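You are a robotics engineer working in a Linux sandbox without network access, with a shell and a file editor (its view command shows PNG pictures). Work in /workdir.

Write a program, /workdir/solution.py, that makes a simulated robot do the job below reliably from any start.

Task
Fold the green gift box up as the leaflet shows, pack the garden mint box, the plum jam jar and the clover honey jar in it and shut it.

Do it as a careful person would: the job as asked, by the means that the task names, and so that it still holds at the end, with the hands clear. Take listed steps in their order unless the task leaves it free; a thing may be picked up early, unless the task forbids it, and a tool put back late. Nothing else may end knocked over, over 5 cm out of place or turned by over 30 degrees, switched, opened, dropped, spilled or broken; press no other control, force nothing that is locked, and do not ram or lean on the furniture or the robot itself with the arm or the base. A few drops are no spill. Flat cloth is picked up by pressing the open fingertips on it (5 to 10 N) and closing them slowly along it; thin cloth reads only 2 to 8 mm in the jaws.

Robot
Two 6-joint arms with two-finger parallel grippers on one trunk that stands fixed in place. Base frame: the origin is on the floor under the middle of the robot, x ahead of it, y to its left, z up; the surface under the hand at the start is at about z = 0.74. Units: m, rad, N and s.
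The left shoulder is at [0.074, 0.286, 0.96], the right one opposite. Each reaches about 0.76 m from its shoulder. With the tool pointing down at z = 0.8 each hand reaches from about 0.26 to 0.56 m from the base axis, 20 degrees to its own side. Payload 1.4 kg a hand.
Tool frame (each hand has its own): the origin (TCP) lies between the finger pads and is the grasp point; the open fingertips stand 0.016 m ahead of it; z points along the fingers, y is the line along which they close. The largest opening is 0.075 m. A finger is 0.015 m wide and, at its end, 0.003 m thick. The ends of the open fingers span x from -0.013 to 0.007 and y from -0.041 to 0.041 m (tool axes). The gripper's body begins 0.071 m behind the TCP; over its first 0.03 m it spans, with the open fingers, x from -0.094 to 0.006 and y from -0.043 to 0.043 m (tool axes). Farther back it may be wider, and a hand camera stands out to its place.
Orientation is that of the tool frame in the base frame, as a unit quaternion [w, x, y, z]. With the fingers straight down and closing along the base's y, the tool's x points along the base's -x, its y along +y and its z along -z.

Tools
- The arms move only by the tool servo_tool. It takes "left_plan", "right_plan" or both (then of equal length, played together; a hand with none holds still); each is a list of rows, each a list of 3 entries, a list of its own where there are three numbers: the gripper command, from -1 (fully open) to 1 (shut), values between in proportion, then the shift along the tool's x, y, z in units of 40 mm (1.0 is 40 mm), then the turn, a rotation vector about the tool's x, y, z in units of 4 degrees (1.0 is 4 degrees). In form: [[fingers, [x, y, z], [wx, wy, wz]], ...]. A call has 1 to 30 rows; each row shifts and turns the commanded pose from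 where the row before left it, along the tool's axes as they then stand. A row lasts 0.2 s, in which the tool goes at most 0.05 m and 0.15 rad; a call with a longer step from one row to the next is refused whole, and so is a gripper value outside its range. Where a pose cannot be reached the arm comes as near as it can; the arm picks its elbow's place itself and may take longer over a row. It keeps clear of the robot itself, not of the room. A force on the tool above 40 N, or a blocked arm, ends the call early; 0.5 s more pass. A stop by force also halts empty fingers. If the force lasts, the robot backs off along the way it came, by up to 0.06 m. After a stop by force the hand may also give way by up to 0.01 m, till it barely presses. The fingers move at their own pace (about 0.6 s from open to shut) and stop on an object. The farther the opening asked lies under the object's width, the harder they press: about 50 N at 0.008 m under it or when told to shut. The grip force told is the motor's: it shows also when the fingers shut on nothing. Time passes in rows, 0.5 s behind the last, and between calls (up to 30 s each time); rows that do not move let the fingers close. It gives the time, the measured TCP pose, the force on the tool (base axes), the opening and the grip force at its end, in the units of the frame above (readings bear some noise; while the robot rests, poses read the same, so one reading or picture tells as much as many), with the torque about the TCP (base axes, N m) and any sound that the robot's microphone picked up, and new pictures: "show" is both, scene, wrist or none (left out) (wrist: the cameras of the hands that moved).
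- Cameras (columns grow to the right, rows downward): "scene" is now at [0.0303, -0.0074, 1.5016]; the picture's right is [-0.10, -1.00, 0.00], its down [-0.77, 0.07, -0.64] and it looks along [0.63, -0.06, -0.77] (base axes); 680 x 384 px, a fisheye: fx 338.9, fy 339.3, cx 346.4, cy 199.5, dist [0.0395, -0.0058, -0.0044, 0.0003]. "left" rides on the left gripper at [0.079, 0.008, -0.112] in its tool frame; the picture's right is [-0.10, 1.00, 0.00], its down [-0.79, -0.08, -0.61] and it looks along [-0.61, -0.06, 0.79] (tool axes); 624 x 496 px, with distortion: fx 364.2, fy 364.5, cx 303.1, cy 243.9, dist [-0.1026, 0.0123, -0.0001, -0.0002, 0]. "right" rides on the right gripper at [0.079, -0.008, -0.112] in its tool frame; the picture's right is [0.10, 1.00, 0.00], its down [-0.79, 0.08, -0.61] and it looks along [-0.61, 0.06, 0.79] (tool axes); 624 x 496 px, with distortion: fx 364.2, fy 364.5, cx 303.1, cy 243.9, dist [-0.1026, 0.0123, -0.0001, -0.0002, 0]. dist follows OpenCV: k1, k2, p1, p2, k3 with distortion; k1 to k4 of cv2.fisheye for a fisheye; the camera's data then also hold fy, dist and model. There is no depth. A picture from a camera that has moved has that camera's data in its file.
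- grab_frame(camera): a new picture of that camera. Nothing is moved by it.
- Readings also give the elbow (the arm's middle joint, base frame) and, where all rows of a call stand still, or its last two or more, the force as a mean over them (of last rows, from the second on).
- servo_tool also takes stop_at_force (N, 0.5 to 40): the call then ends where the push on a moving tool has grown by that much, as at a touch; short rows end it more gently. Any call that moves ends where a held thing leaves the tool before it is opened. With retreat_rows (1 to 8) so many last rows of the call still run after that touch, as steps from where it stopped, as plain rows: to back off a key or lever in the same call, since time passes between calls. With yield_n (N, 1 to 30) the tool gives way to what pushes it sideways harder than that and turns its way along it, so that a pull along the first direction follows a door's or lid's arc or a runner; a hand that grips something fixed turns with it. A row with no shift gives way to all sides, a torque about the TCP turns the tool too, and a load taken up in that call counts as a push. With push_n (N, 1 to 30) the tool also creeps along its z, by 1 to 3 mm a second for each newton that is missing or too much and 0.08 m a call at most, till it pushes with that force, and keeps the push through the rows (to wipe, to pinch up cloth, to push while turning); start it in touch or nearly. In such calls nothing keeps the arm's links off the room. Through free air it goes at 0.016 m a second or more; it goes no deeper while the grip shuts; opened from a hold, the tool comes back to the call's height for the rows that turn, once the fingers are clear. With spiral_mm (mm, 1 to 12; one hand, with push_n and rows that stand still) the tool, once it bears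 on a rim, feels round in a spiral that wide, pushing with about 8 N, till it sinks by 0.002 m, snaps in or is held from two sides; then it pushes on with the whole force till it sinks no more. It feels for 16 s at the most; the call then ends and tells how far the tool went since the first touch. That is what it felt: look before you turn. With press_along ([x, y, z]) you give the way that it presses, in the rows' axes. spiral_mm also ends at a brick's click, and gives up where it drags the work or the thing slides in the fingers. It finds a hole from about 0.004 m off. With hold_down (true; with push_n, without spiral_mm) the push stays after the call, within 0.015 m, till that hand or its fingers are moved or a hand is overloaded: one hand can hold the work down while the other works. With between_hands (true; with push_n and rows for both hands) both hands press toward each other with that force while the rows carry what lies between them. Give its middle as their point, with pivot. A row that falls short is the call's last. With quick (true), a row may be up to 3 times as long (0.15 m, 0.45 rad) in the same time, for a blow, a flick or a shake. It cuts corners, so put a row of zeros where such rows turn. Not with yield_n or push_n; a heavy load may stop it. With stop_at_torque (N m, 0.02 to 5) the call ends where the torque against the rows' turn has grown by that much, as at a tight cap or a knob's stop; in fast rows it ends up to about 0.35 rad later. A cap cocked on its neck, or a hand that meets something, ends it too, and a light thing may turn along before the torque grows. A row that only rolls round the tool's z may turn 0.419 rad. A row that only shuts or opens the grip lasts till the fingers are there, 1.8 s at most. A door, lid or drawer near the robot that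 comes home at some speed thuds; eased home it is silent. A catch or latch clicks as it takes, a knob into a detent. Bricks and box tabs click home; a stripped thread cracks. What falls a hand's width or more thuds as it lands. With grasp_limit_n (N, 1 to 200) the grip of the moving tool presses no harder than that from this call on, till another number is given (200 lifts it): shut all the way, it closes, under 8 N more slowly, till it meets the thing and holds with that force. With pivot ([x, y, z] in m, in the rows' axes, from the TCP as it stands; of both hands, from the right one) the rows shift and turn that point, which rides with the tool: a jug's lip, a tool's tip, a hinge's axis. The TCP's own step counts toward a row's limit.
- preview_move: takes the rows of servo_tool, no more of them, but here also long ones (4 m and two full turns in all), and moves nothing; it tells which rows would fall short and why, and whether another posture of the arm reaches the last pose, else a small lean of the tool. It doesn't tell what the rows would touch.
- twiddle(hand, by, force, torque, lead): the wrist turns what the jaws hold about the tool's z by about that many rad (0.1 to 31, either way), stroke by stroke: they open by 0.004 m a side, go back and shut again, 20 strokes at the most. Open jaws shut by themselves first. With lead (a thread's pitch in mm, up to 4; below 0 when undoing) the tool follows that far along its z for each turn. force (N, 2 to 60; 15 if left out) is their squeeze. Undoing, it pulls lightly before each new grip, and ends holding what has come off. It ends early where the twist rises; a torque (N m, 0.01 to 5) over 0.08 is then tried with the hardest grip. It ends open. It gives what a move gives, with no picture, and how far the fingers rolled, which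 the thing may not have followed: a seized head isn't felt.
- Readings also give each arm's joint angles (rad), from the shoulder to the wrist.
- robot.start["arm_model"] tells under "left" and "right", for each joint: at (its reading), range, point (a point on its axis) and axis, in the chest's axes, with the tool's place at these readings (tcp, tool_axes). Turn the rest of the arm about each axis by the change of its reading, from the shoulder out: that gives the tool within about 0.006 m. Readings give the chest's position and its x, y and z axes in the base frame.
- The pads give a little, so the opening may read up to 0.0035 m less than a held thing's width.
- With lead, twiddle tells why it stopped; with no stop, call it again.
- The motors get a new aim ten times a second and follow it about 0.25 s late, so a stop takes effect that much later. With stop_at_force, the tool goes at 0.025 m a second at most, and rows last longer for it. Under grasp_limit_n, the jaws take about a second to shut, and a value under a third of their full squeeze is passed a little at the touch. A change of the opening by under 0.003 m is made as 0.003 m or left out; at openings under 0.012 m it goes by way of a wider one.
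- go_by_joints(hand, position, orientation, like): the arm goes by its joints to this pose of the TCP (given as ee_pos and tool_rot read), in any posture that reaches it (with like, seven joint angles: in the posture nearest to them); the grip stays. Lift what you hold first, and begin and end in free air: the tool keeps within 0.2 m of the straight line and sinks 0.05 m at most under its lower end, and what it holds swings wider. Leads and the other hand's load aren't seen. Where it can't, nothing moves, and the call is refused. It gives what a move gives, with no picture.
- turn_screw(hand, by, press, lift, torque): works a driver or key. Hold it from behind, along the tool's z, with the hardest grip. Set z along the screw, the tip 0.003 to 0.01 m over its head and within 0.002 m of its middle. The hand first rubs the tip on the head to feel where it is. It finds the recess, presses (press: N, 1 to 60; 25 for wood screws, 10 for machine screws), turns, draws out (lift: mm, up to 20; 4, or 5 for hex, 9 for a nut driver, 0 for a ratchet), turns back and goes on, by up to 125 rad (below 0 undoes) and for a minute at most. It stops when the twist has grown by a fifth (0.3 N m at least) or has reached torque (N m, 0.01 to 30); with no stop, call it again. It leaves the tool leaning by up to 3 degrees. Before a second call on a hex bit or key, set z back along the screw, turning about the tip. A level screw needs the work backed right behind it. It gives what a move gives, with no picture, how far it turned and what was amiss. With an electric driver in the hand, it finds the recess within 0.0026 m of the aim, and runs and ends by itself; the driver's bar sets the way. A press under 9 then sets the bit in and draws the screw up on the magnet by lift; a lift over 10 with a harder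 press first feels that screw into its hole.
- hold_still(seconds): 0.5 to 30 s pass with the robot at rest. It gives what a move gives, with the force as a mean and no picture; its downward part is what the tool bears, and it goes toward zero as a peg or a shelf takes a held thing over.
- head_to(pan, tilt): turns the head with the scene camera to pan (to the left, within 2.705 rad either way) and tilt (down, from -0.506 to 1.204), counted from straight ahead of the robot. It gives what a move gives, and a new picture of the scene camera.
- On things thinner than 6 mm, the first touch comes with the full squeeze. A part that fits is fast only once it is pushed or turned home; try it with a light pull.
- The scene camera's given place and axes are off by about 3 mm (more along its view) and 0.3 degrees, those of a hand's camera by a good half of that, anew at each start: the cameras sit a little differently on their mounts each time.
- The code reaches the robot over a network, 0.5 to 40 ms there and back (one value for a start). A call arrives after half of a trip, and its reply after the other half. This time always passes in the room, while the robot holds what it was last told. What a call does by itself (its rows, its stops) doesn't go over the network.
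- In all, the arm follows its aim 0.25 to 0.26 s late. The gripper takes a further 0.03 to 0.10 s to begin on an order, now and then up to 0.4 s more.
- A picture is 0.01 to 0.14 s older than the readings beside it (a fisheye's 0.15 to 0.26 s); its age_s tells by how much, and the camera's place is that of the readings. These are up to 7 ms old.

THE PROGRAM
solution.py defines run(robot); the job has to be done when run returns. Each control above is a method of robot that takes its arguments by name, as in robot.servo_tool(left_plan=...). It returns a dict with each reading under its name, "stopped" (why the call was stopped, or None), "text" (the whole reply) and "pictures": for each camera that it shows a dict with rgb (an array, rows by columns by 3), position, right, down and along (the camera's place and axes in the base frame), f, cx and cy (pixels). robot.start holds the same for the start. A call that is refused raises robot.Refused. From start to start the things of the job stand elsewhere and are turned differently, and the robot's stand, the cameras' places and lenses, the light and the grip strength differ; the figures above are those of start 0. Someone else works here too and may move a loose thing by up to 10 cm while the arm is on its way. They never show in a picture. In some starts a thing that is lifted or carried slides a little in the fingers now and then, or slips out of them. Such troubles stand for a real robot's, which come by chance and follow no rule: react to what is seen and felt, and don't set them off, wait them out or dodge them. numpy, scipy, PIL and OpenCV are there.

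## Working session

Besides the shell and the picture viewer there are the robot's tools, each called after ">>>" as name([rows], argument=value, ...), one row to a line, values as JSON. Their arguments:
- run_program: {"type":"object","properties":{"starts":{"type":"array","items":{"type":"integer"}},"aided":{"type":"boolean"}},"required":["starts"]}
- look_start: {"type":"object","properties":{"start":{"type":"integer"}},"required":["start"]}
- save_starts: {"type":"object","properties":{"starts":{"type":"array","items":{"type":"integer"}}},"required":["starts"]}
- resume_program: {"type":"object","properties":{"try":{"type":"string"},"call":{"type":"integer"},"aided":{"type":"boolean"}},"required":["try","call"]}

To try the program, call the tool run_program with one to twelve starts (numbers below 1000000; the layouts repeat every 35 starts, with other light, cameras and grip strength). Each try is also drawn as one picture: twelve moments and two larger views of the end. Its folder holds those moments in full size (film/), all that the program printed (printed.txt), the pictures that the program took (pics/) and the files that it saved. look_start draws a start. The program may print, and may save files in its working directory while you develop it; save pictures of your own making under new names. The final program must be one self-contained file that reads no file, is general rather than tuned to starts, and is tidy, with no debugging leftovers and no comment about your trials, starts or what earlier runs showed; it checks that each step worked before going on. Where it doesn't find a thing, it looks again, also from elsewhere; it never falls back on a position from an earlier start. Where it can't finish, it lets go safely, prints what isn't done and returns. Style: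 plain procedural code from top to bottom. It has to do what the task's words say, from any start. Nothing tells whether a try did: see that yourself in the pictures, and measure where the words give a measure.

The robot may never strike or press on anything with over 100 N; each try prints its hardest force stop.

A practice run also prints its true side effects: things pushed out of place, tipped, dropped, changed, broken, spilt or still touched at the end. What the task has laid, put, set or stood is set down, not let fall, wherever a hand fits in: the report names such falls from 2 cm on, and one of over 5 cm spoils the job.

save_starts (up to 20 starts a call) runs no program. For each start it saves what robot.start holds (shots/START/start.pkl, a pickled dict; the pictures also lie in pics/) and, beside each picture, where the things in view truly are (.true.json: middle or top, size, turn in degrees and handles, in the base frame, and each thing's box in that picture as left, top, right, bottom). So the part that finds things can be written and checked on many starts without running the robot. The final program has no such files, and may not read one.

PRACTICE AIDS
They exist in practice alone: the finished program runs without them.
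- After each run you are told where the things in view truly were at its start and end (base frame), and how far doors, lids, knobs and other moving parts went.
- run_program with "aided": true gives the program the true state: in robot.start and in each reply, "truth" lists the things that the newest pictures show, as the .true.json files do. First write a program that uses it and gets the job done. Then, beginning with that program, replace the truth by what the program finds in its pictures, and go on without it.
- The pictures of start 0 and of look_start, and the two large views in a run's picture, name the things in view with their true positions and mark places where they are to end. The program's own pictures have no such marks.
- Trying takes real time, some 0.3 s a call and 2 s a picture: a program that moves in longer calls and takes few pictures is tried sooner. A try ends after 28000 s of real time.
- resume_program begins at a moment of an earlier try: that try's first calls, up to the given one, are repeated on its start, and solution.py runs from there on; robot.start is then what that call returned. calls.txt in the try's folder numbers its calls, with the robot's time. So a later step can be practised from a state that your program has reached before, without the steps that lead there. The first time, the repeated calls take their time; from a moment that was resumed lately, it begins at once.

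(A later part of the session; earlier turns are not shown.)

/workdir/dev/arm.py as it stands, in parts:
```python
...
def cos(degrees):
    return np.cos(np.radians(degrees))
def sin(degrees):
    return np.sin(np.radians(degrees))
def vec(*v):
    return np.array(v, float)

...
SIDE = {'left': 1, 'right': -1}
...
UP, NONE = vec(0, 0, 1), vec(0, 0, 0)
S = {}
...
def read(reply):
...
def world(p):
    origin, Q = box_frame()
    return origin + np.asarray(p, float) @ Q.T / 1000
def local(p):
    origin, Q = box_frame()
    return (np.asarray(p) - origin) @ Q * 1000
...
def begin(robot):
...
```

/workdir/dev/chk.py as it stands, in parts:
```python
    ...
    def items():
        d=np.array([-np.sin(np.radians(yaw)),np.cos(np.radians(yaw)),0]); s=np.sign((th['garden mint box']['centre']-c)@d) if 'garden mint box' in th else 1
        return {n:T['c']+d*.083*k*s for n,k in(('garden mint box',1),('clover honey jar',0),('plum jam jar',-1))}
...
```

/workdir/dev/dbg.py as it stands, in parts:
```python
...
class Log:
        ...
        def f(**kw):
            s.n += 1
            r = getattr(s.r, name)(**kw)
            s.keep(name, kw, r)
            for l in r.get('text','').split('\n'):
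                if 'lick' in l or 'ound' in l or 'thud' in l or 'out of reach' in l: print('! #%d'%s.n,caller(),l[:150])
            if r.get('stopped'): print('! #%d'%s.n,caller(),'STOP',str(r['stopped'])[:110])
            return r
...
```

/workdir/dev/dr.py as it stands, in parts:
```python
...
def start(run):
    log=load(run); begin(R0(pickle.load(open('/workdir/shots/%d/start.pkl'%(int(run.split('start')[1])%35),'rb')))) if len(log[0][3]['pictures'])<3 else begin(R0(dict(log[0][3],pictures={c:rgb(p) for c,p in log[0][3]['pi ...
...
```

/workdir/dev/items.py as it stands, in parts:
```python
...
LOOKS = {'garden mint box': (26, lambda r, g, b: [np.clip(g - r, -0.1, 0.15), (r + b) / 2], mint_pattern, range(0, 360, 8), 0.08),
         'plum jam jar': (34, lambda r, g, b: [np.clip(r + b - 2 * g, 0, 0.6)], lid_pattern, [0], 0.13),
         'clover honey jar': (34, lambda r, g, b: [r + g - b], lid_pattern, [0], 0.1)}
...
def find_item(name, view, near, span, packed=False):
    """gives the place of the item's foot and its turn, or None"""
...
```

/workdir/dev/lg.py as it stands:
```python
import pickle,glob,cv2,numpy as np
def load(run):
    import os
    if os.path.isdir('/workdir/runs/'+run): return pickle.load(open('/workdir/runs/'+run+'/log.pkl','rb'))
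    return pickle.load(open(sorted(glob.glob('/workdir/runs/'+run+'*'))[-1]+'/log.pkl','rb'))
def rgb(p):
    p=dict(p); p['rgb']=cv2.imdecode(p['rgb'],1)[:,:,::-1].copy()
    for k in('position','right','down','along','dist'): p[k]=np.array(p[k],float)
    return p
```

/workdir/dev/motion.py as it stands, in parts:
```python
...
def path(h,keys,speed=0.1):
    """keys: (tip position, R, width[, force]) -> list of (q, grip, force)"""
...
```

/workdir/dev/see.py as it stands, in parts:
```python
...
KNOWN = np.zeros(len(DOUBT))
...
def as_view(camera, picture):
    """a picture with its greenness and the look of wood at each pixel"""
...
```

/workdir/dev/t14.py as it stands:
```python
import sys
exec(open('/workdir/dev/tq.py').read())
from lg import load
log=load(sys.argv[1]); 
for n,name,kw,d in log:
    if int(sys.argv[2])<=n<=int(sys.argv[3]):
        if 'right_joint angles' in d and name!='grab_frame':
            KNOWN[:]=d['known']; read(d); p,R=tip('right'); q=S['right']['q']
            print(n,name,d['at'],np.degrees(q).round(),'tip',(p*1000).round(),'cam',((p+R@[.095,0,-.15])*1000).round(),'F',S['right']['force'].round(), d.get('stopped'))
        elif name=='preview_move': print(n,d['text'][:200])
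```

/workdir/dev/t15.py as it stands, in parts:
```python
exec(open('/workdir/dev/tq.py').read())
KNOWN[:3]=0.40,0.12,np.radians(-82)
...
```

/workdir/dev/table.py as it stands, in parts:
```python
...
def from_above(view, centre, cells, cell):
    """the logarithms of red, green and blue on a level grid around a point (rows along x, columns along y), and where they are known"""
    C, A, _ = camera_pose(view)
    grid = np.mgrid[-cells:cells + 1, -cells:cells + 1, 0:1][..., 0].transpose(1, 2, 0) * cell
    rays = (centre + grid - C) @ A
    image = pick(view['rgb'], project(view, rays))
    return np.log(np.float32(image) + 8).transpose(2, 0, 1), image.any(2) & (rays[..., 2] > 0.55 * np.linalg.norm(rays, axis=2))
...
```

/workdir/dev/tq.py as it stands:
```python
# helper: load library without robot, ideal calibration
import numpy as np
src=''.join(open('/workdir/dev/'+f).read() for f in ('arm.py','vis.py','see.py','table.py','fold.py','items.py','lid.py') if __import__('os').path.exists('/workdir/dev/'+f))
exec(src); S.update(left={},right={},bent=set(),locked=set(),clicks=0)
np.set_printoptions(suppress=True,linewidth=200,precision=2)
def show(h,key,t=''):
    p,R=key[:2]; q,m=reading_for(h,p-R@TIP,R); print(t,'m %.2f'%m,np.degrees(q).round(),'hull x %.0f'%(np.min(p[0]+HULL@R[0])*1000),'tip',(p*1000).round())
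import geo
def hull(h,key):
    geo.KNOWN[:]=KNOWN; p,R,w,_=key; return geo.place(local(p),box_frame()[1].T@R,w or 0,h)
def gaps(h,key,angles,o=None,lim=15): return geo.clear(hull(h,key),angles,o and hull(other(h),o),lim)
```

```bash
cd /workdir/dev && cat chk.py
```

```text
# dry run against an ideal robot: chk.py [starts...]
import traceback,sys,numpy as np,pickle,geo,io,contextlib
from lay import load
EDGE=dict(zip(range(35),[22,19,22,22,19,19,32,19,27,19,22,32,19,22,27,19,27,22,22,22,22,27,19,27,22,32,27,22,32,32,32,22,19,32,19]))
src=open('/workdir/solution.py').read().split('\nRESUME=')[0]
def dry(st,hits):
    G={}; exec(src,G); S=G['S']; K=G['KNOWN']; last={}; th=load(st); T={}
    P=np.array([th[n]['centre'] for n in('garden mint box','clover honey jar','plum jam jar')]) if 'plum jam jar' in th and 'clover honey jar' in th and 'garden mint box' in th else None
    if 'preserves tray' in th: c,yaw=np.array(th['preserves tray']['centre']),th['preserves tray']['yaw']
    else: c,yaw=P[1].copy(),np.degrees(np.arctan2(*(P[0]-P[2])[1::-1]))+90
    c[2]=.751; T.update(c=c,yaw=yaw,gone=set())
    def items():
        d=np.array([-np.sin(np.radians(yaw)),np.cos(np.radians(yaw)),0]); s=np.sign((th['garden mint box']['centre']-c)@d) if 'garden mint box' in th else 1
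        return {n:T['c']+d*.083*k*s for n,k in(('garden mint box',1),('clover honey jar',0),('plum jam jar',-1))}
    def note(k,d):
        fr=sys._getframe(); names=[]
        while fr:
            if fr.f_code.co_filename=='<string>' and fr.f_code.co_name not in('f','plan','move','send','run','target','settle','move_both','wrapped','<listcomp>','<lambda>'): names.append('%s:%d'%(fr.f_code.co_name,fr.f_lineno-fr.f_code.co_firstlineno))
            fr=fr.f_back
        w='<'.join([n for n in names if not n.startswith(('travel','persist'))][:2]); h=hits.setdefault(w,{}); h[k]=min(h.get(k,(999,0)),(d,st))
    def check(h,q):
        p,R=G['true_pose'](h,q); O,Q=G['box_frame'](); geo.KNOWN[:]=K
        Pp=last[h]={k:v for k,v in geo.place(G['local'](p+R@G['TIP']),Q.T@R,S[h]['opening'],h).items()}; o='left' if h=='right' else 'right'
        Wd={k:O+X@Q.T/1000 for k,X in Pp.items()}; last[h]=np.vstack(list(Wd.values()))[::3]
        m=np.minimum(q-G['Q_LOW'],G['Q_HIGH']-q)
        if m.min()<.07: note(h[0]+'.q%d'%(m.argmin()+1),np.degrees(m.min()))
        if q[2]<.55: note(h[0]+'.far',np.degrees(q[2]))
        fr=sys._getframe(); tr=False
        while fr: tr|=fr.f_code.co_name=='travel'; fr=fr.f_back
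        ang={n:G['angle'](n) for n in G['NAMES'][1:]}
        for k,X in Pp.items():
            W=Wd[k]
            if k[0]!='f' or tr:
                if X[:,2].min()<8: note(h[0]+'.'+k+'/table',X[:,2].min())
                if X[:,2].min()<260:
                  for n,d in geo.panel_dist(X[::2],ang).items():
                    if d<10: note(h[0]+'.'+k+'/'+n,d)
            for n,ci in items().items():
                d=np.hypot(np.maximum(np.linalg.norm((W-ci)[:,:2],axis=1)-.03,0),np.maximum(W[:,2]-.783,0)).min()*1000
                if d<8 and n not in T['gone'] and n!=T.get('now'): note(h[0]+'.'+k+'/'+n[:5],d)
            if k not in('arm','motor') and W[np.abs(W[:,1])<.45,0].min(initial=1)<0.19: note(h[0]+'.'+k+'/BODY',W[:,0].min()*1000)
            d=(EDGE[st]/100+.45+(W[:,2]-.74)*.5-W[:,0])[(W[:,1]>-.05)&(W[:,2]<1.0)].min(initial=1)*1000
            if d<10: note(h[0]+'.'+k+'/leaflet',d)
        if o in last:
            d=geo.cKDTree(last[h]).query(last[o])[0].min()*1000
            if d<22: note('hands',d)
    st0=G['steps']; cnt=[0]
    def steps(h,q0,q1,w,*a):
        r=st0(h,q0,q1,w,*a); cnt[0]+=1
        if len(r)>2 and sys._getframe(1).f_code.co_name=='travel':
            for q,_ in r[::2]: check(h,q)
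        elif cnt[0]%3==0: check(h,S[h]['target'])
        return r
    G['steps']=steps
    def find_blank(): b=th['green gift box']; K[:3]=*b['centre'][:2],np.radians(b['yaw'])
    def look(*h,expect={},anew=0): G['believe'](expect); return [{'camera':'scene'}]
    def slide(tray,goal,f=G['slide_tray']): f(tray,goal); print(st,'tray shift %.2f to %.2f'%(goal-T['c'][1],goal),file=sys.stderr); T['c']=np.array([T['c'][0],goal,T['c'][2]])
    def find_item(name,*a,packed=False):
        T['now']=name; T['gone'].add(name)
        if packed: T['now']=None; return G['world']((0,0,0)),0
        return (items()[name]*[1,1,0]+[0,0,.745],yaw)
    G.update(find_blank=find_blank,look=look,snap=lambda c:{'camera':c},fit=lambda *a:(G['DOUBT'],9999),find_tray=lambda *a:(T['c'],yaw),slide_tray=slide,survey_table=lambda:(EDGE[st]/100,EDGE[st]/100+.47),find_item=find_item,truth=lambda *a:0)
    if FAST: G['calibrate']=lambda *a:0
    class Fake:
        Refused=Exception
        def __init__(s,st):
            s.start=dict(pickle.load(open(f'/workdir/shots/{st}/start.pkl','rb'))); s.d=dict(s.start,pictures={}); s.t=0; s.n=0
        def put(s,h,q):
            k=-G['SIDE'][h]; s.d[h+'_joint angles']=[k*q[0],q[1],0,q[2],q[3],k*q[4]+np.pi/2,k*q[5]]; check(h,q)
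        def servo_tool(s,**k):
            for h in('left','right'):
                if h+'_plan' in k: s.put(h,S[h]['target']); n=len(k[h+'_plan']); S[h]['opening']=round((1-k[h+'_plan'][-1][0])*37.5,3); s.d[h+'_width']=max(S[h]['opening'],0)/1000 or (.044 if T.get('now') else {14:.062,9:.062,17:.062,12:.062}.get(k.get('grasp_limit_n'), .009 if {'grip_side','latch_side'}&{f.name for f in traceback.extract_stack()} else .003))
            s.t+=n*.2+.5; s.n+=1
            for h in('left','right'): s.d[h+'_wrist_force']=list(-S[h]['aim'][3])
            s.d['text']='heard: click, click'
            return dict(s.d)
        def __getattr__(s,n): return lambda **k:dict(s.d)
    if 'pack' in args:
        def jump():
            S['bent']={'back'}; K[:3]=.4,.12,np.radians(-82); G['believe']({n:90 for n in G['NAMES'][1:] if n not in('lid','tuck','left wing','right wing')})
            for h in('left','right'): G['stand_by'](h)
            hits.update(keep); [hits.pop(k) for k in list(hits) if k not in keep]
        import copy; keep=copy.deepcopy(hits); G['drag_blank']=lambda g:0
        G['STAGES']=[G['STAGES'][0],('j',jump),('pack',G['pack_all'])]
    r=Fake(st); G['run'](r)
    if 'Error' in open('out.txt').read() or 'Trying' in open('out.txt').read(): print(st,[l for l in open('out.txt').read().split('\n') if 'Error' in l or 'Trying' in l][-1:])
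    return r.t,r.n
args=sys.argv[1:]; FAST='f' in args; starts=range(35) if 'all' in args else [int(a) for a in args if a.isdigit()] or [5]; hits={}
for st in starts:
    t=dry(st,hits)
    if len(starts)<4: print(st,'sim time, calls',np.round(t))
for w,h in hits.items():
  if not any(x in w for x in('latch_side','slide_tray:2','carry:1')): print(w,', '.join('%s %.0f@%d'%(k,*v) for k,v in h.items()))
```

```bash
cd /workdir/dev && cat dr.py | head -30; python3 t14.py 086_start1 781 790; RAW=1 python3 dr.py 086_start1 780 784 787 790
```

```text
# dr.py RUN n1 n2 ... : pictures of these calls with the model as it stood after the look
import sys,pickle
exec(''.join(open('/workdir/dev/'+f).read() for f in ('arm.py','vis.py','see.py','table.py')))
from lg import load,rgb
np.set_printoptions(suppress=True,linewidth=200,precision=3)
class R0:
    def __init__(s,st): s.start=st
def start(run):
    log=load(run); begin(R0(pickle.load(open('/workdir/shots/%d/start.pkl'%(int(run.split('start')[1])%35),'rb')))) if len(log[0][3]['pictures'])<3 else begin(R0(dict(log[0][3],pictures={c:rgb(p) for c,p in log[0][3]['pictures'].items()}))); return log
def draw(view,reach=3,size=620):
    im=view['rgb'][:,:,::-1].copy(); turns,shifts=panels_in_room(); C,A,_=camera_pose(view)
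    W=np.einsum('nij,nj->ni',turns[EDGE_PANEL],EDGE_POINT/1000)+shifts[EDGE_PANEL]; U=project(view,(W-C)@A)
    if view['camera']=='scene':
        lo,hi=U.min(0)-15,U.max(0)+15; k=min(size/(hi-lo)[0],size*.795/(hi-lo)[1]); o=(lo+hi)/2*k-[size/2,size*.4]
    else: k=size/624; o=np.zeros(2)
    im=cv2.warpAffine(im,np.array([[k,0,-o[0]],[0,k,-o[1]]]),(size,int(size*.795)),flags=cv2.INTER_CUBIC)
    pt=lambda u:tuple(int(v) for v in np.clip(np.rint(u*k-o),-999,9999))
    for u in U: cv2.circle(im,pt(u),1,(255,0,0),-1)
    P,_,g,of,_=match_edges(view,reach,turns,shifts,EDGE_PANEL>=0)
    if len(P):
      for u,e in zip(project(view,(P+g*(of/(g*g).sum(1))[:,None]-C)@A),of): cv2.circle(im,pt(u),1,(0,255,255) if abs(e)<1.2 else (0,0,255),-1)
    return im if view['camera']=='scene' else im[::-1,::-1].copy()
def sheet(ims,n=3):
    while len(ims)%n and len(ims)>n: ims.append(ims[0]*0)
    cv2.imwrite('t.jpg',np.vstack([np.hstack(ims[i:i+n]) for i in range(0,len(ims),n)]),[1,90])
if __name__=='__main__':
    import os
    ims=[]
    for a in sys.argv[1:]:
        if '_' in a: log=start(a); continue
781 head_to seek:7 [-31.   8.  96.  62.  -0.  -1.] tip [ 339. -469.  963.] cam [ 223. -411. 1083.] F [ 0. -0. -0.] None
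782 every row is in reach
783 servo_tool look_closely:4 [-20.  -9. 132.  48.   1.  10.] tip [ 258. -367.  874.] cam [ 151. -315. 1006.] F [ 2. -2. -0.] None
785 every row is in reach
786 servo_tool look_closely:4 [  3.  -2. 127.  54. -10. -67.] tip [ 300. -294.  873.] cam [ 271. -410. 1004.] F [-3.  0. -0.] None
788 every row is in reach
789 servo_tool look_closely:4 [ 23.   7. 118.  47.  -6. -22.] tip [ 320. -187.  872.] cam [ 244. -280. 1003.] F [-2. -2. -1.] None
```

View /workdir/dev/t.jpg

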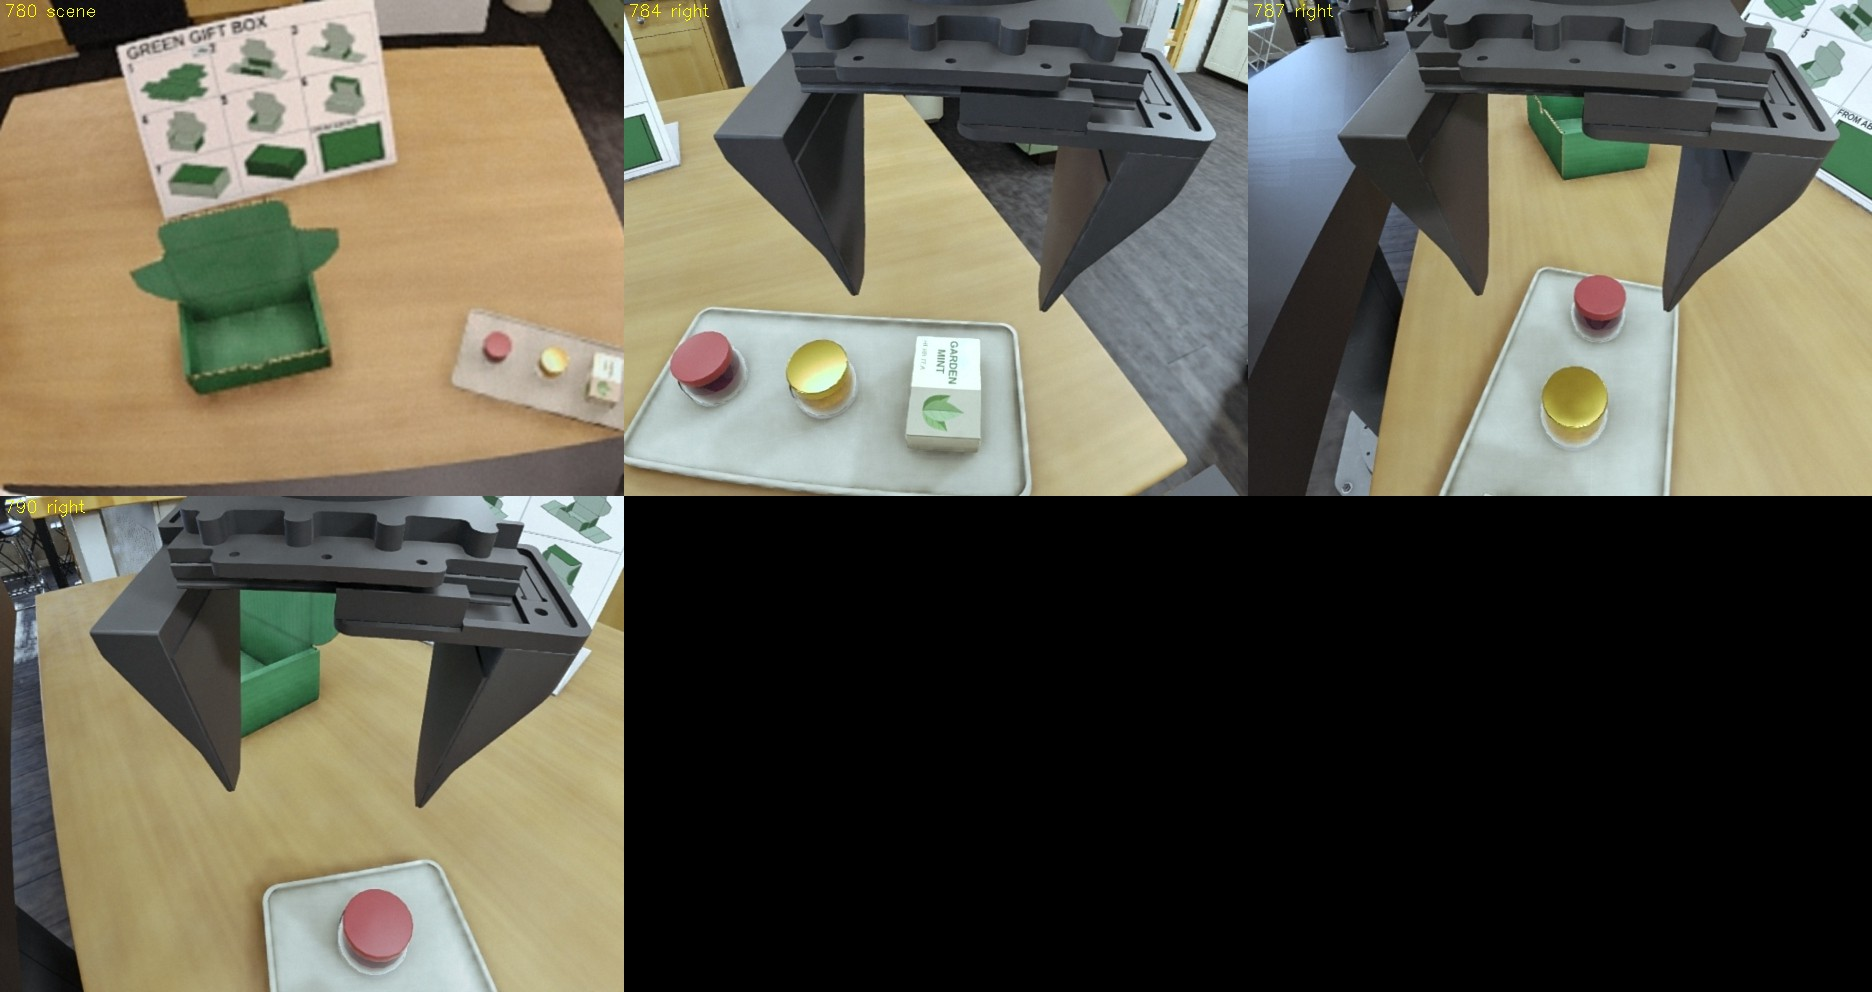

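```bash
cd /workdir/dev; ls ../shots | wc -l; ls ../runs | tail -45 | tr '\n' ' '; cat > ds.py <<'E'
# builds items.pkl: pictures that show the items, with the estimate at the time and the truth
import sys,pickle,glob,os
from dr import *
import dr
out=[]
for run in sorted(glob.glob('/workdir/runs/0[7-9]*')+glob.glob('/workdir/runs/1*')):
    r=os.path.basename(run)
    if int(r[:3])<76 or not os.path.exists(run+'/log.pkl'): continue
    log=start(r); T={}; cnt={}
    for i,(n,name,kw,d) in enumerate(log):
        if name!='grab_frame' or 'truth' not in d: continue
        cam=kw['camera']; now={t['name']:t for t in d['truth']}; T.update(now)
        at=d['at'].split(':')[0]
        if cam=='left' or not(at in('seek','look_closely') or at=='pack' and d['at']!='pack:1' and d['at']!='pack:4' or at in('slide_tray','clear_the_way')): continue
        out.append(dict(run=r,n=n,at=at,cam=cam,pic=d['pictures'][cam],known=d['known'],eye={h:S[h]['eye'] for h in SIDE},truth={k:v for k,v in T.items() if 'gift box' not in k},now=set(now)))
pickle.dump(out,open('items.pkl','wb')); print(len(out))
from collections import Counter; print(Counter((o['at'],o['cam']) for o in out))
E
python3 ds.py
```

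```text
35
066_start5 067_start5 068_start5 069_start5 070_start5 071_start5 072_start5 073_start5 074_start20 074_start26 074_start29 074_start7 075_start26 075_start29 075_start5 075_start7 076_start20 076_start42 076_start5 076_start61 077_start1 077_start11 077_start22 077_start5 078_start0 078_start1 078_start15 078_start17 078_start22 078_start24 078_start30 078_start5 079_start5 080_start5 081_start5 082_start1 082_start22 082_start24 082_start28 083_start22 084_start22 085_start22 086_start1 086_start22 086_start28 160
Counter({('clear_the_way', 'scene'): 43, ('slide_tray', 'right'): 43, ('look_closely', 'right'): 30, ('seek', 'scene'): 26, ('pack', 'scene'): 18})
```

```bash
cd /workdir/dev && cat > t16.py <<'E'
import pickle,json,glob
exec(open('/workdir/dev/tq.py').read())
from lg import rgb
from scipy.spatial.transform import Rotation
def samples(shots=True):
    for o in pickle.load(open('items.pkl','rb')):
        KNOWN[:]=o['known']
        for h in SIDE: S[h]['eye']=o['eye'][h]
        yield '%s#%d'%(o['run'][:3]+o['run'][9:].rjust(3,'_'),o['n']),o['at'],as_view(o['cam'],rgb(o['pic'])),o['truth']
    for d in sorted(glob.glob('/workdir/shots/*'))*shots:
        st=pickle.load(open(d+'/start.pkl','rb')); KNOWN[:]=0
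        class R0: start=st
        begin(R0); th={t['name']:t for f in glob.glob(d+'/pics/*.true.json') for t in (lambda j:j if isinstance(j,list) else j['things'])(json.load(open(f)))}
        for cam in('scene','right'):
            yield 's%s'%d.split('/')[-1],'start',as_view(cam,st['pictures'][cam]),th
if __name__=='__main__':
    ims=[]
    for tag,at,v,th in samples():
        t=th.get('garden mint box')
        if not t or at in('clear_the_way',): continue
        c=vec(*t['centre'])+UP*.013
        col,known=from_above(v,c,55,0.001)
        if known[30:80,30:80].mean()<.99: continue
        im=np.uint8(np.exp(col.transpose(1,2,0))-8)[:,:,::-1].copy(); im=cv2.warpAffine(im,cv2.getRotationMatrix2D((55,55),-t['yaw'],1),(111,111))
        cv2.putText(im,tag[:7]+v['camera'][0],(0,9),0,.33,(0,0,255)); ims.append(im)
    print(len(ims)); ims=ims[:160]
    while len(ims)%16: ims.append(ims[0]*0)
    cv2.imwrite('t.jpg',np.vstack([np.hstack(ims[i:i+16]) for i in range(0,len(ims),16)]),[1,92])
E
python3 t16.py
```

```text
134
```

View /workdir/dev/t.jpg

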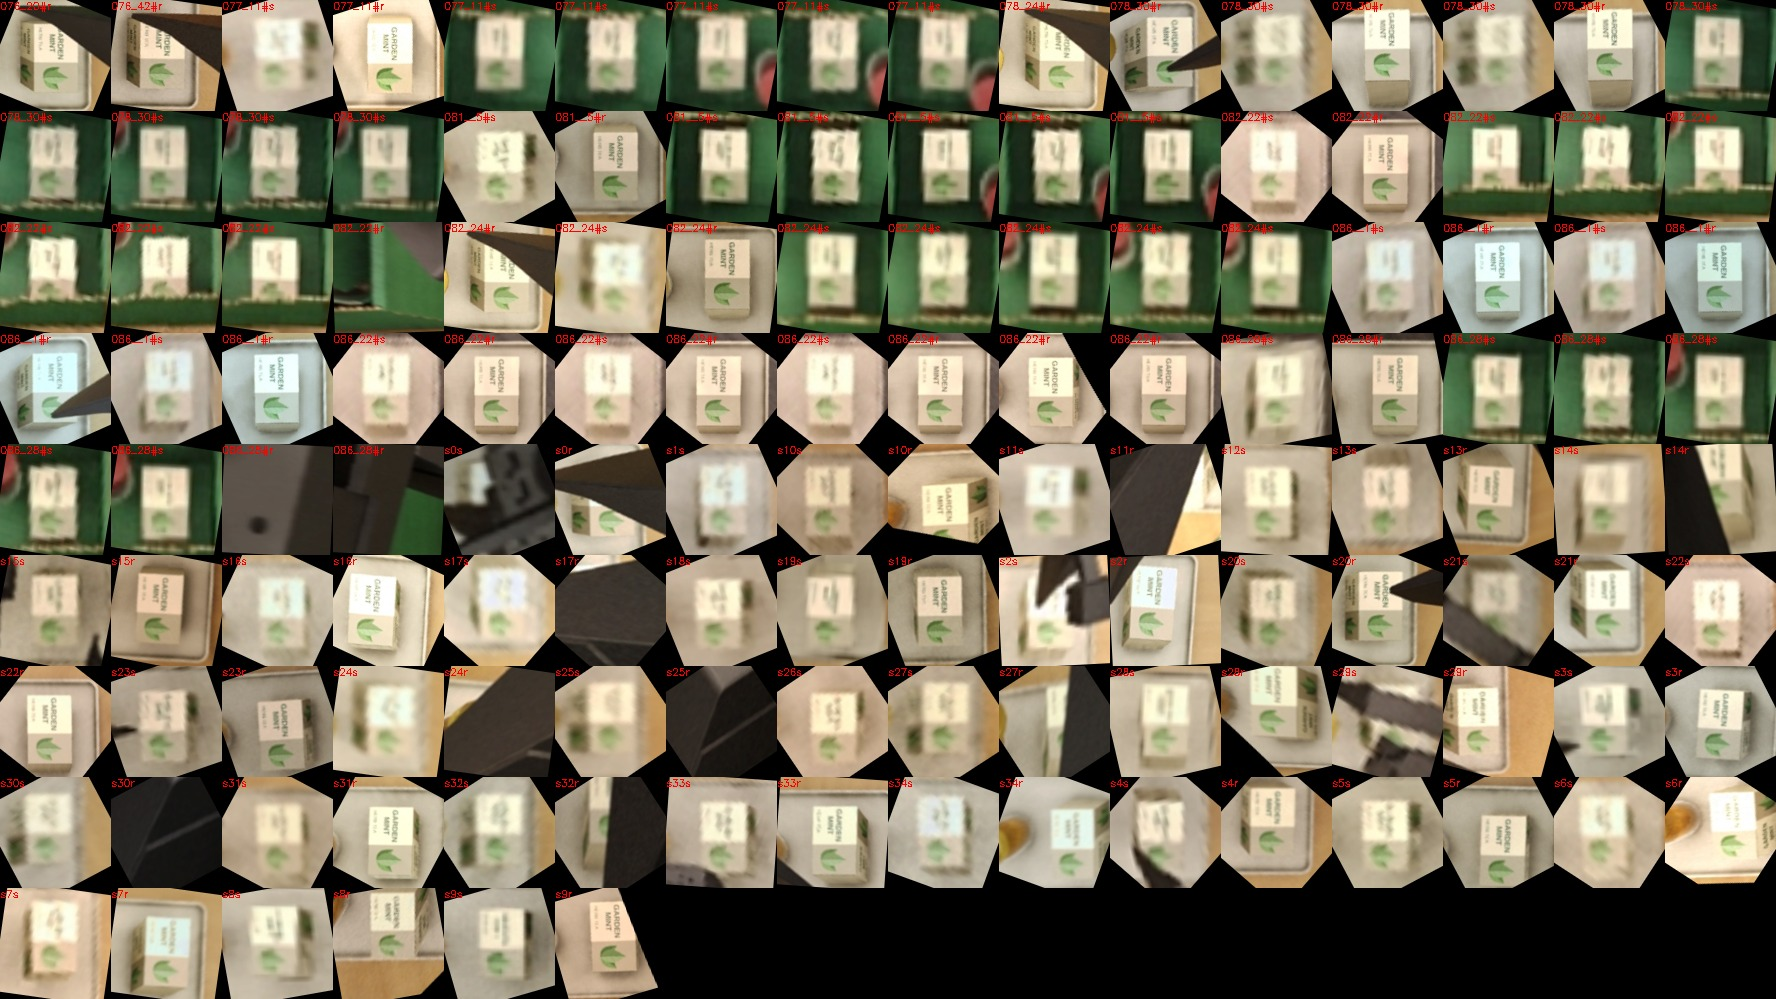

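```bash
cd /workdir/dev && cat > t17.py <<'E'
import sys
exec(open('t16.py').read().split("if __name__")[0])
exec(open(sys.argv[1]).read()) if sys.argv[1]!='-' else 0
names=[n for n in LOOKS if n.split()[0] in sys.argv[2:]]
bm=best_match; rec={}
def best_match(maps,pattern,size,centre,cell,turns,margin=1):
    r=bm(maps,pattern,size,centre,cell,turns,margin)
    if cell==0.003:
        n=len(maps[0])//2; g=np.mgrid[-n:n+1,-n:n+1]*cell; far=np.hypot(g[0]+centre[0]-rec['c'][0],g[1]+centre[1]-rec['c'][1])>0.035
        k=int(size/cell/1000); x,y=np.mgrid[-k:k+1,-k:k+1]*cell*1000; best=(0,)
        for yaw in turns:
            sc=np.maximum([cv2.filter2D(np.float32(m),-1,np.float32(kk),borderType=cv2.BORDER_CONSTANT) for m,kk in zip(maps,pattern(x*cos(yaw)+y*sin(yaw),y*cos(yaw)-x*sin(yaw)))],0).prod(0)**(1/len(maps))*far
            sc[:margin]=sc[-margin:]=0; sc[:,:margin]=sc[:,-margin:]=0
            i=np.unravel_index(sc.argmax(),sc.shape); best=max(best,(sc.max(),round(centre[0]+g[0][i],2),round(centre[1]+g[1][i],2)))
        rec['false']=best
    return r
res={n:[] for n in names}
for tag,at,v,th in samples():
    for name in names:
        t=th.get(name)
        if not t or at in('clear_the_way',): continue
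        c=vec(*t['centre']); rec.update(c=c,false=(0,)); S['score']=0
        packed=at!='start' and at!='slide_tray' and (np.abs(local(c)[:2])<[100,60]).all()
        if packed and (v['camera']!='scene' or at!='pack'): continue
        col,known=from_above(v,c+UP*.013,22,0.001)
        if known.mean()<.99 or np.percentile(col.max(0),12)<4.45: continue
        if at in('start','slide_tray'): KNOWN[:2]=9
        r=find_item(name,v,*((world(NONE),.075,True) if packed else (vec(.45,-.18),.3) if v['camera']=='scene' else (c,.1)))
        e=np.linalg.norm((r[0]-c)[:2])*1000 if r else 999
        res[name].append((tag+v['camera'][0]+'P'*packed,S['score'],rec['false'],e,r and (r[1]-t['yaw']+180)%360-180,at))
for name,R in res.items():
    print(name,len(R),'least',LOOKS[name][-1])
    print(' bad',[(t,round(s,2),round(e),y and round(y)) for t,s,f,e,y,at in R if e>(30 if t[-1]=='r' and at=='start' else 12) or 'mint' in name and abs(y)>12])
    print(' low',[(t,round(s,2)) for t,s,*_ in sorted(R,key=lambda r:r[1])[:7]])
    print(' false',[(t,round(s,2),np.round(f,2).tolist()) for t,s,f,*_ in sorted(R,key=lambda r:-r[2][0])[:7]])
    print(' ratio',[(t,round(f[0]/(s+1e-9),2)) for t,s,f,*_ in sorted(R,key=lambda r:-r[2][0]/(r[1]+1e-9))[:7]])
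E
time python3 t17.py - garden plum clover | sed 's/np.float[0-9]*//g'
```

```text
Traceback (most recent call last):
  File "/workdir/dev/t17.py", line 30, in <module>
    res[name].append((tag+v['camera'][0]+'P'*packed,S['score'],rec['false'],e,r and (r[1]-t['yaw']+180)%360-180,at))
                                         ~~~^~~~~~~
TypeError: can't multiply sequence by non-int of type 'numpy.bool'

real	0m2.196s
user	0m2.160s
sys	0m0.134s
```

```bash
cd /workdir/dev && sed -i "s/'P'\*packed/'P'*int(packed)/" t17.py; time python3 t17.py - garden plum clover | sed 's/np.float[0-9]*//g'
```

```text
garden mint box 108 least 0.08
 bad [('077_11#671sP', (0.08), 999, None), ('077_11#750sP', (0.11), 33, -172), ('078_30#635r', (0.23), 14, -2), ('082_22#1395r', (0.12), 38, -74), ('082_24#53r', (0.19), 4, 14), ('086__1#780s', (0.11), 567, 116), ('086__1#819s', (0.12), 567, 116), ('086__1#826r', (0.13), 36, -170), ('086_22#731s', (0.11), 44, -44), ('086_22#792s', (0.11), 44, -44), ('s1s', (0.18), 507, 156), ('s10r', (0.14), 37, -82), ('s16s', (0.2), 374, -179), ('s25s', (0.23), 512, 84), ('s29s', (0.15), 237, -103), ('s31s', (0.17), 325, 34), ('s6s', (0.12), 307, 45)]
 low [('077_11#671sP', (0.08)), ('082_22#1058sP', (0.09)), ('086_22#731s', (0.11)), ('086__1#780s', (0.11)), ('086_22#792s', (0.11)), ('077_11#750sP', (0.11)), ('086__1#819s', (0.12))]
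 false [('077_11#671sP', (0.08), [0.32, 0.36, 0.08]), ('077_11#750sP', (0.11), [0.29, 0.36, 0.08]), ('077_11#706sP', (0.2), [0.28, 0.36, 0.08]), ('078_30#695sP', (0.15), [0.26, 0.36, 0.07]), ('078_30#733sP', (0.18), [0.26, 0.33, 0.06]), ('086_28#864sP', (0.15), [0.24, 0.36, 0.07]), ('086_28#785sP', (0.14), [0.23, 0.32, 0.05])]
 ratio [('077_11#671sP', (4.02)), ('077_11#750sP', (2.55)), ('078_30#695sP', (1.77)), ('086_28#785sP', (1.71)), ('086_28#864sP', (1.58)), ('086_28#823sP', (1.5)), ('078_30#733sP', (1.42))]
plum jam jar 123 least 0.13
 bad [('s16r', (0.45), 31, -115), ('s24r', (0.47), 41, 82), ('s33s', (0.0), 999, None), ('s8r', (0.01), 999, None)]
 low [('s33s', (0.0)), ('s8r', (0.01)), ('082_24#773s', (0.25)), ('082_24#739s', (0.25)), ('082_24#779s', (0.25)), ('s24s', (0.26)), ('082_22#1103sP', (0.26))]
 false [('s24r', (0.47), [0.47, 0.43, -0.2]), ('s16r', (0.45), [0.39, 0.55, -0.22]), ('s25r', (0.51), [0.34, 0.46, -0.28]), ('s30r', (0.52), [0.21, 0.47, -0.13]), ('s23r', (0.53), [0.17, 0.55, -0.2]), ('s2r', (0.42), [0.16, 0.46, -0.15]), ('s6r', (0.41), [0.14, 0.58, -0.15])]
 ratio [('s33s', (5.62)), ('s8r', (1.72)), ('s24r', (1.02)), ('s16r', (0.88)), ('s25r', (0.66)), ('s30r', (0.4)), ('s2r', (0.39))]
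clover honey jar 145 least 0.1
 bad [('077_11#750sP', (0.23), 82, -84), ('082_22#1020s', (0.0), 999, None), ('082_22#1064s', (0.0), 999, None), ('082_22#1103s', (0.0), 999, None), ('082_22#1109s', (0.0), 999, None), ('082_24#773s', (0.0), 999, None), ('082_24#779s', (0.0), 999, None), ('082_24#829s', (0.0), 999, None), ('086__1#780s', (0.3), 201, -156), ('086__1#819s', (0.3), 200, -156), ('086__1#851s', (0.31), 201, -156), ('s0s', (0.0), 999, None), ('s1s', (0.0), 999, None), ('s12s', (0.32), 281, -94), ('s17s', (0.0), 999, None), ('s2s', (0.17), 151, -177), ('s22s', (0.29), 217, -128), ('s24r', (0.09), 999, None), ('s34s', (0.0), 999, None), ('s4s', (0.0), 999, None), ('s7s', (0.33), 229, 172)]
 low [('082_22#1020s', (0.0)), ('082_22#1064s', (0.0)), ('082_22#1103s', (0.0)), ('082_22#1109s', (0.0)), ('082_24#773s', (0.0)), ('082_24#779s', (0.0)), ('082_24#829s', (0.0))]
 false [('s17s', (0.0), [0.53, 0.29, -0.42]), ('s34s', (0.0), [0.46, 0.32, -0.44]), ('s14s', (0.49), [0.45, 0.75, 0.1]), ('s25s', (0.54), [0.45, 0.71, 0.03]), ('s19s', (0.49), [0.43, 0.71, 0.05]), ('s10s', (0.48), [0.41, 0.34, -0.43]), ('082_22#1109s', (0.0), [0.41, 0.27, -0.42])]
 ratio [('s17s', (5.261251e+08)), ('s34s', (4.6229168e+08)), ('082_22#1109s', (4.0586406e+08)), ('082_22#1064s', (3.8969075e+08)), ('082_22#1020s', (3.818931e+08)), ('s1s', (3.805657e+08)), ('082_22#1103s', (3.7695142e+08))]
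real	0m56.921s
user	0m56.470s
sys	0m0.295s
```

```bash
cd /workdir/dev && cat > t18.py <<'E'
import sys
exec(open('t16.py').read().split("if __name__")[0])
ims=[]
for tag,at,v,th in samples():
    if tag+v['camera'][0] in sys.argv[1:]:
        col,known=from_above(v,vec(.45,-.18,.778),115,.003)
        im=np.uint8(np.exp(col.transpose(1,2,0))-8)[::-1,::-1,::-1].copy(); im=cv2.resize(im,None,fx=2,fy=2); cv2.putText(im,tag,(0,14),0,.5,(0,0,255)); ims.append(im)
while len(ims)%4: ims.append(ims[0]*0)
cv2.imwrite('t.jpg',np.vstack([np.hstack(ims[i:i+4]) for i in range(0,len(ims),4)]),[1,92])
E
python3 t18.py 086__1#780s 086_22#731s 082_22#1020s 082_24#773s s17s s34s s7s s16s
```

```text
(no output)
```

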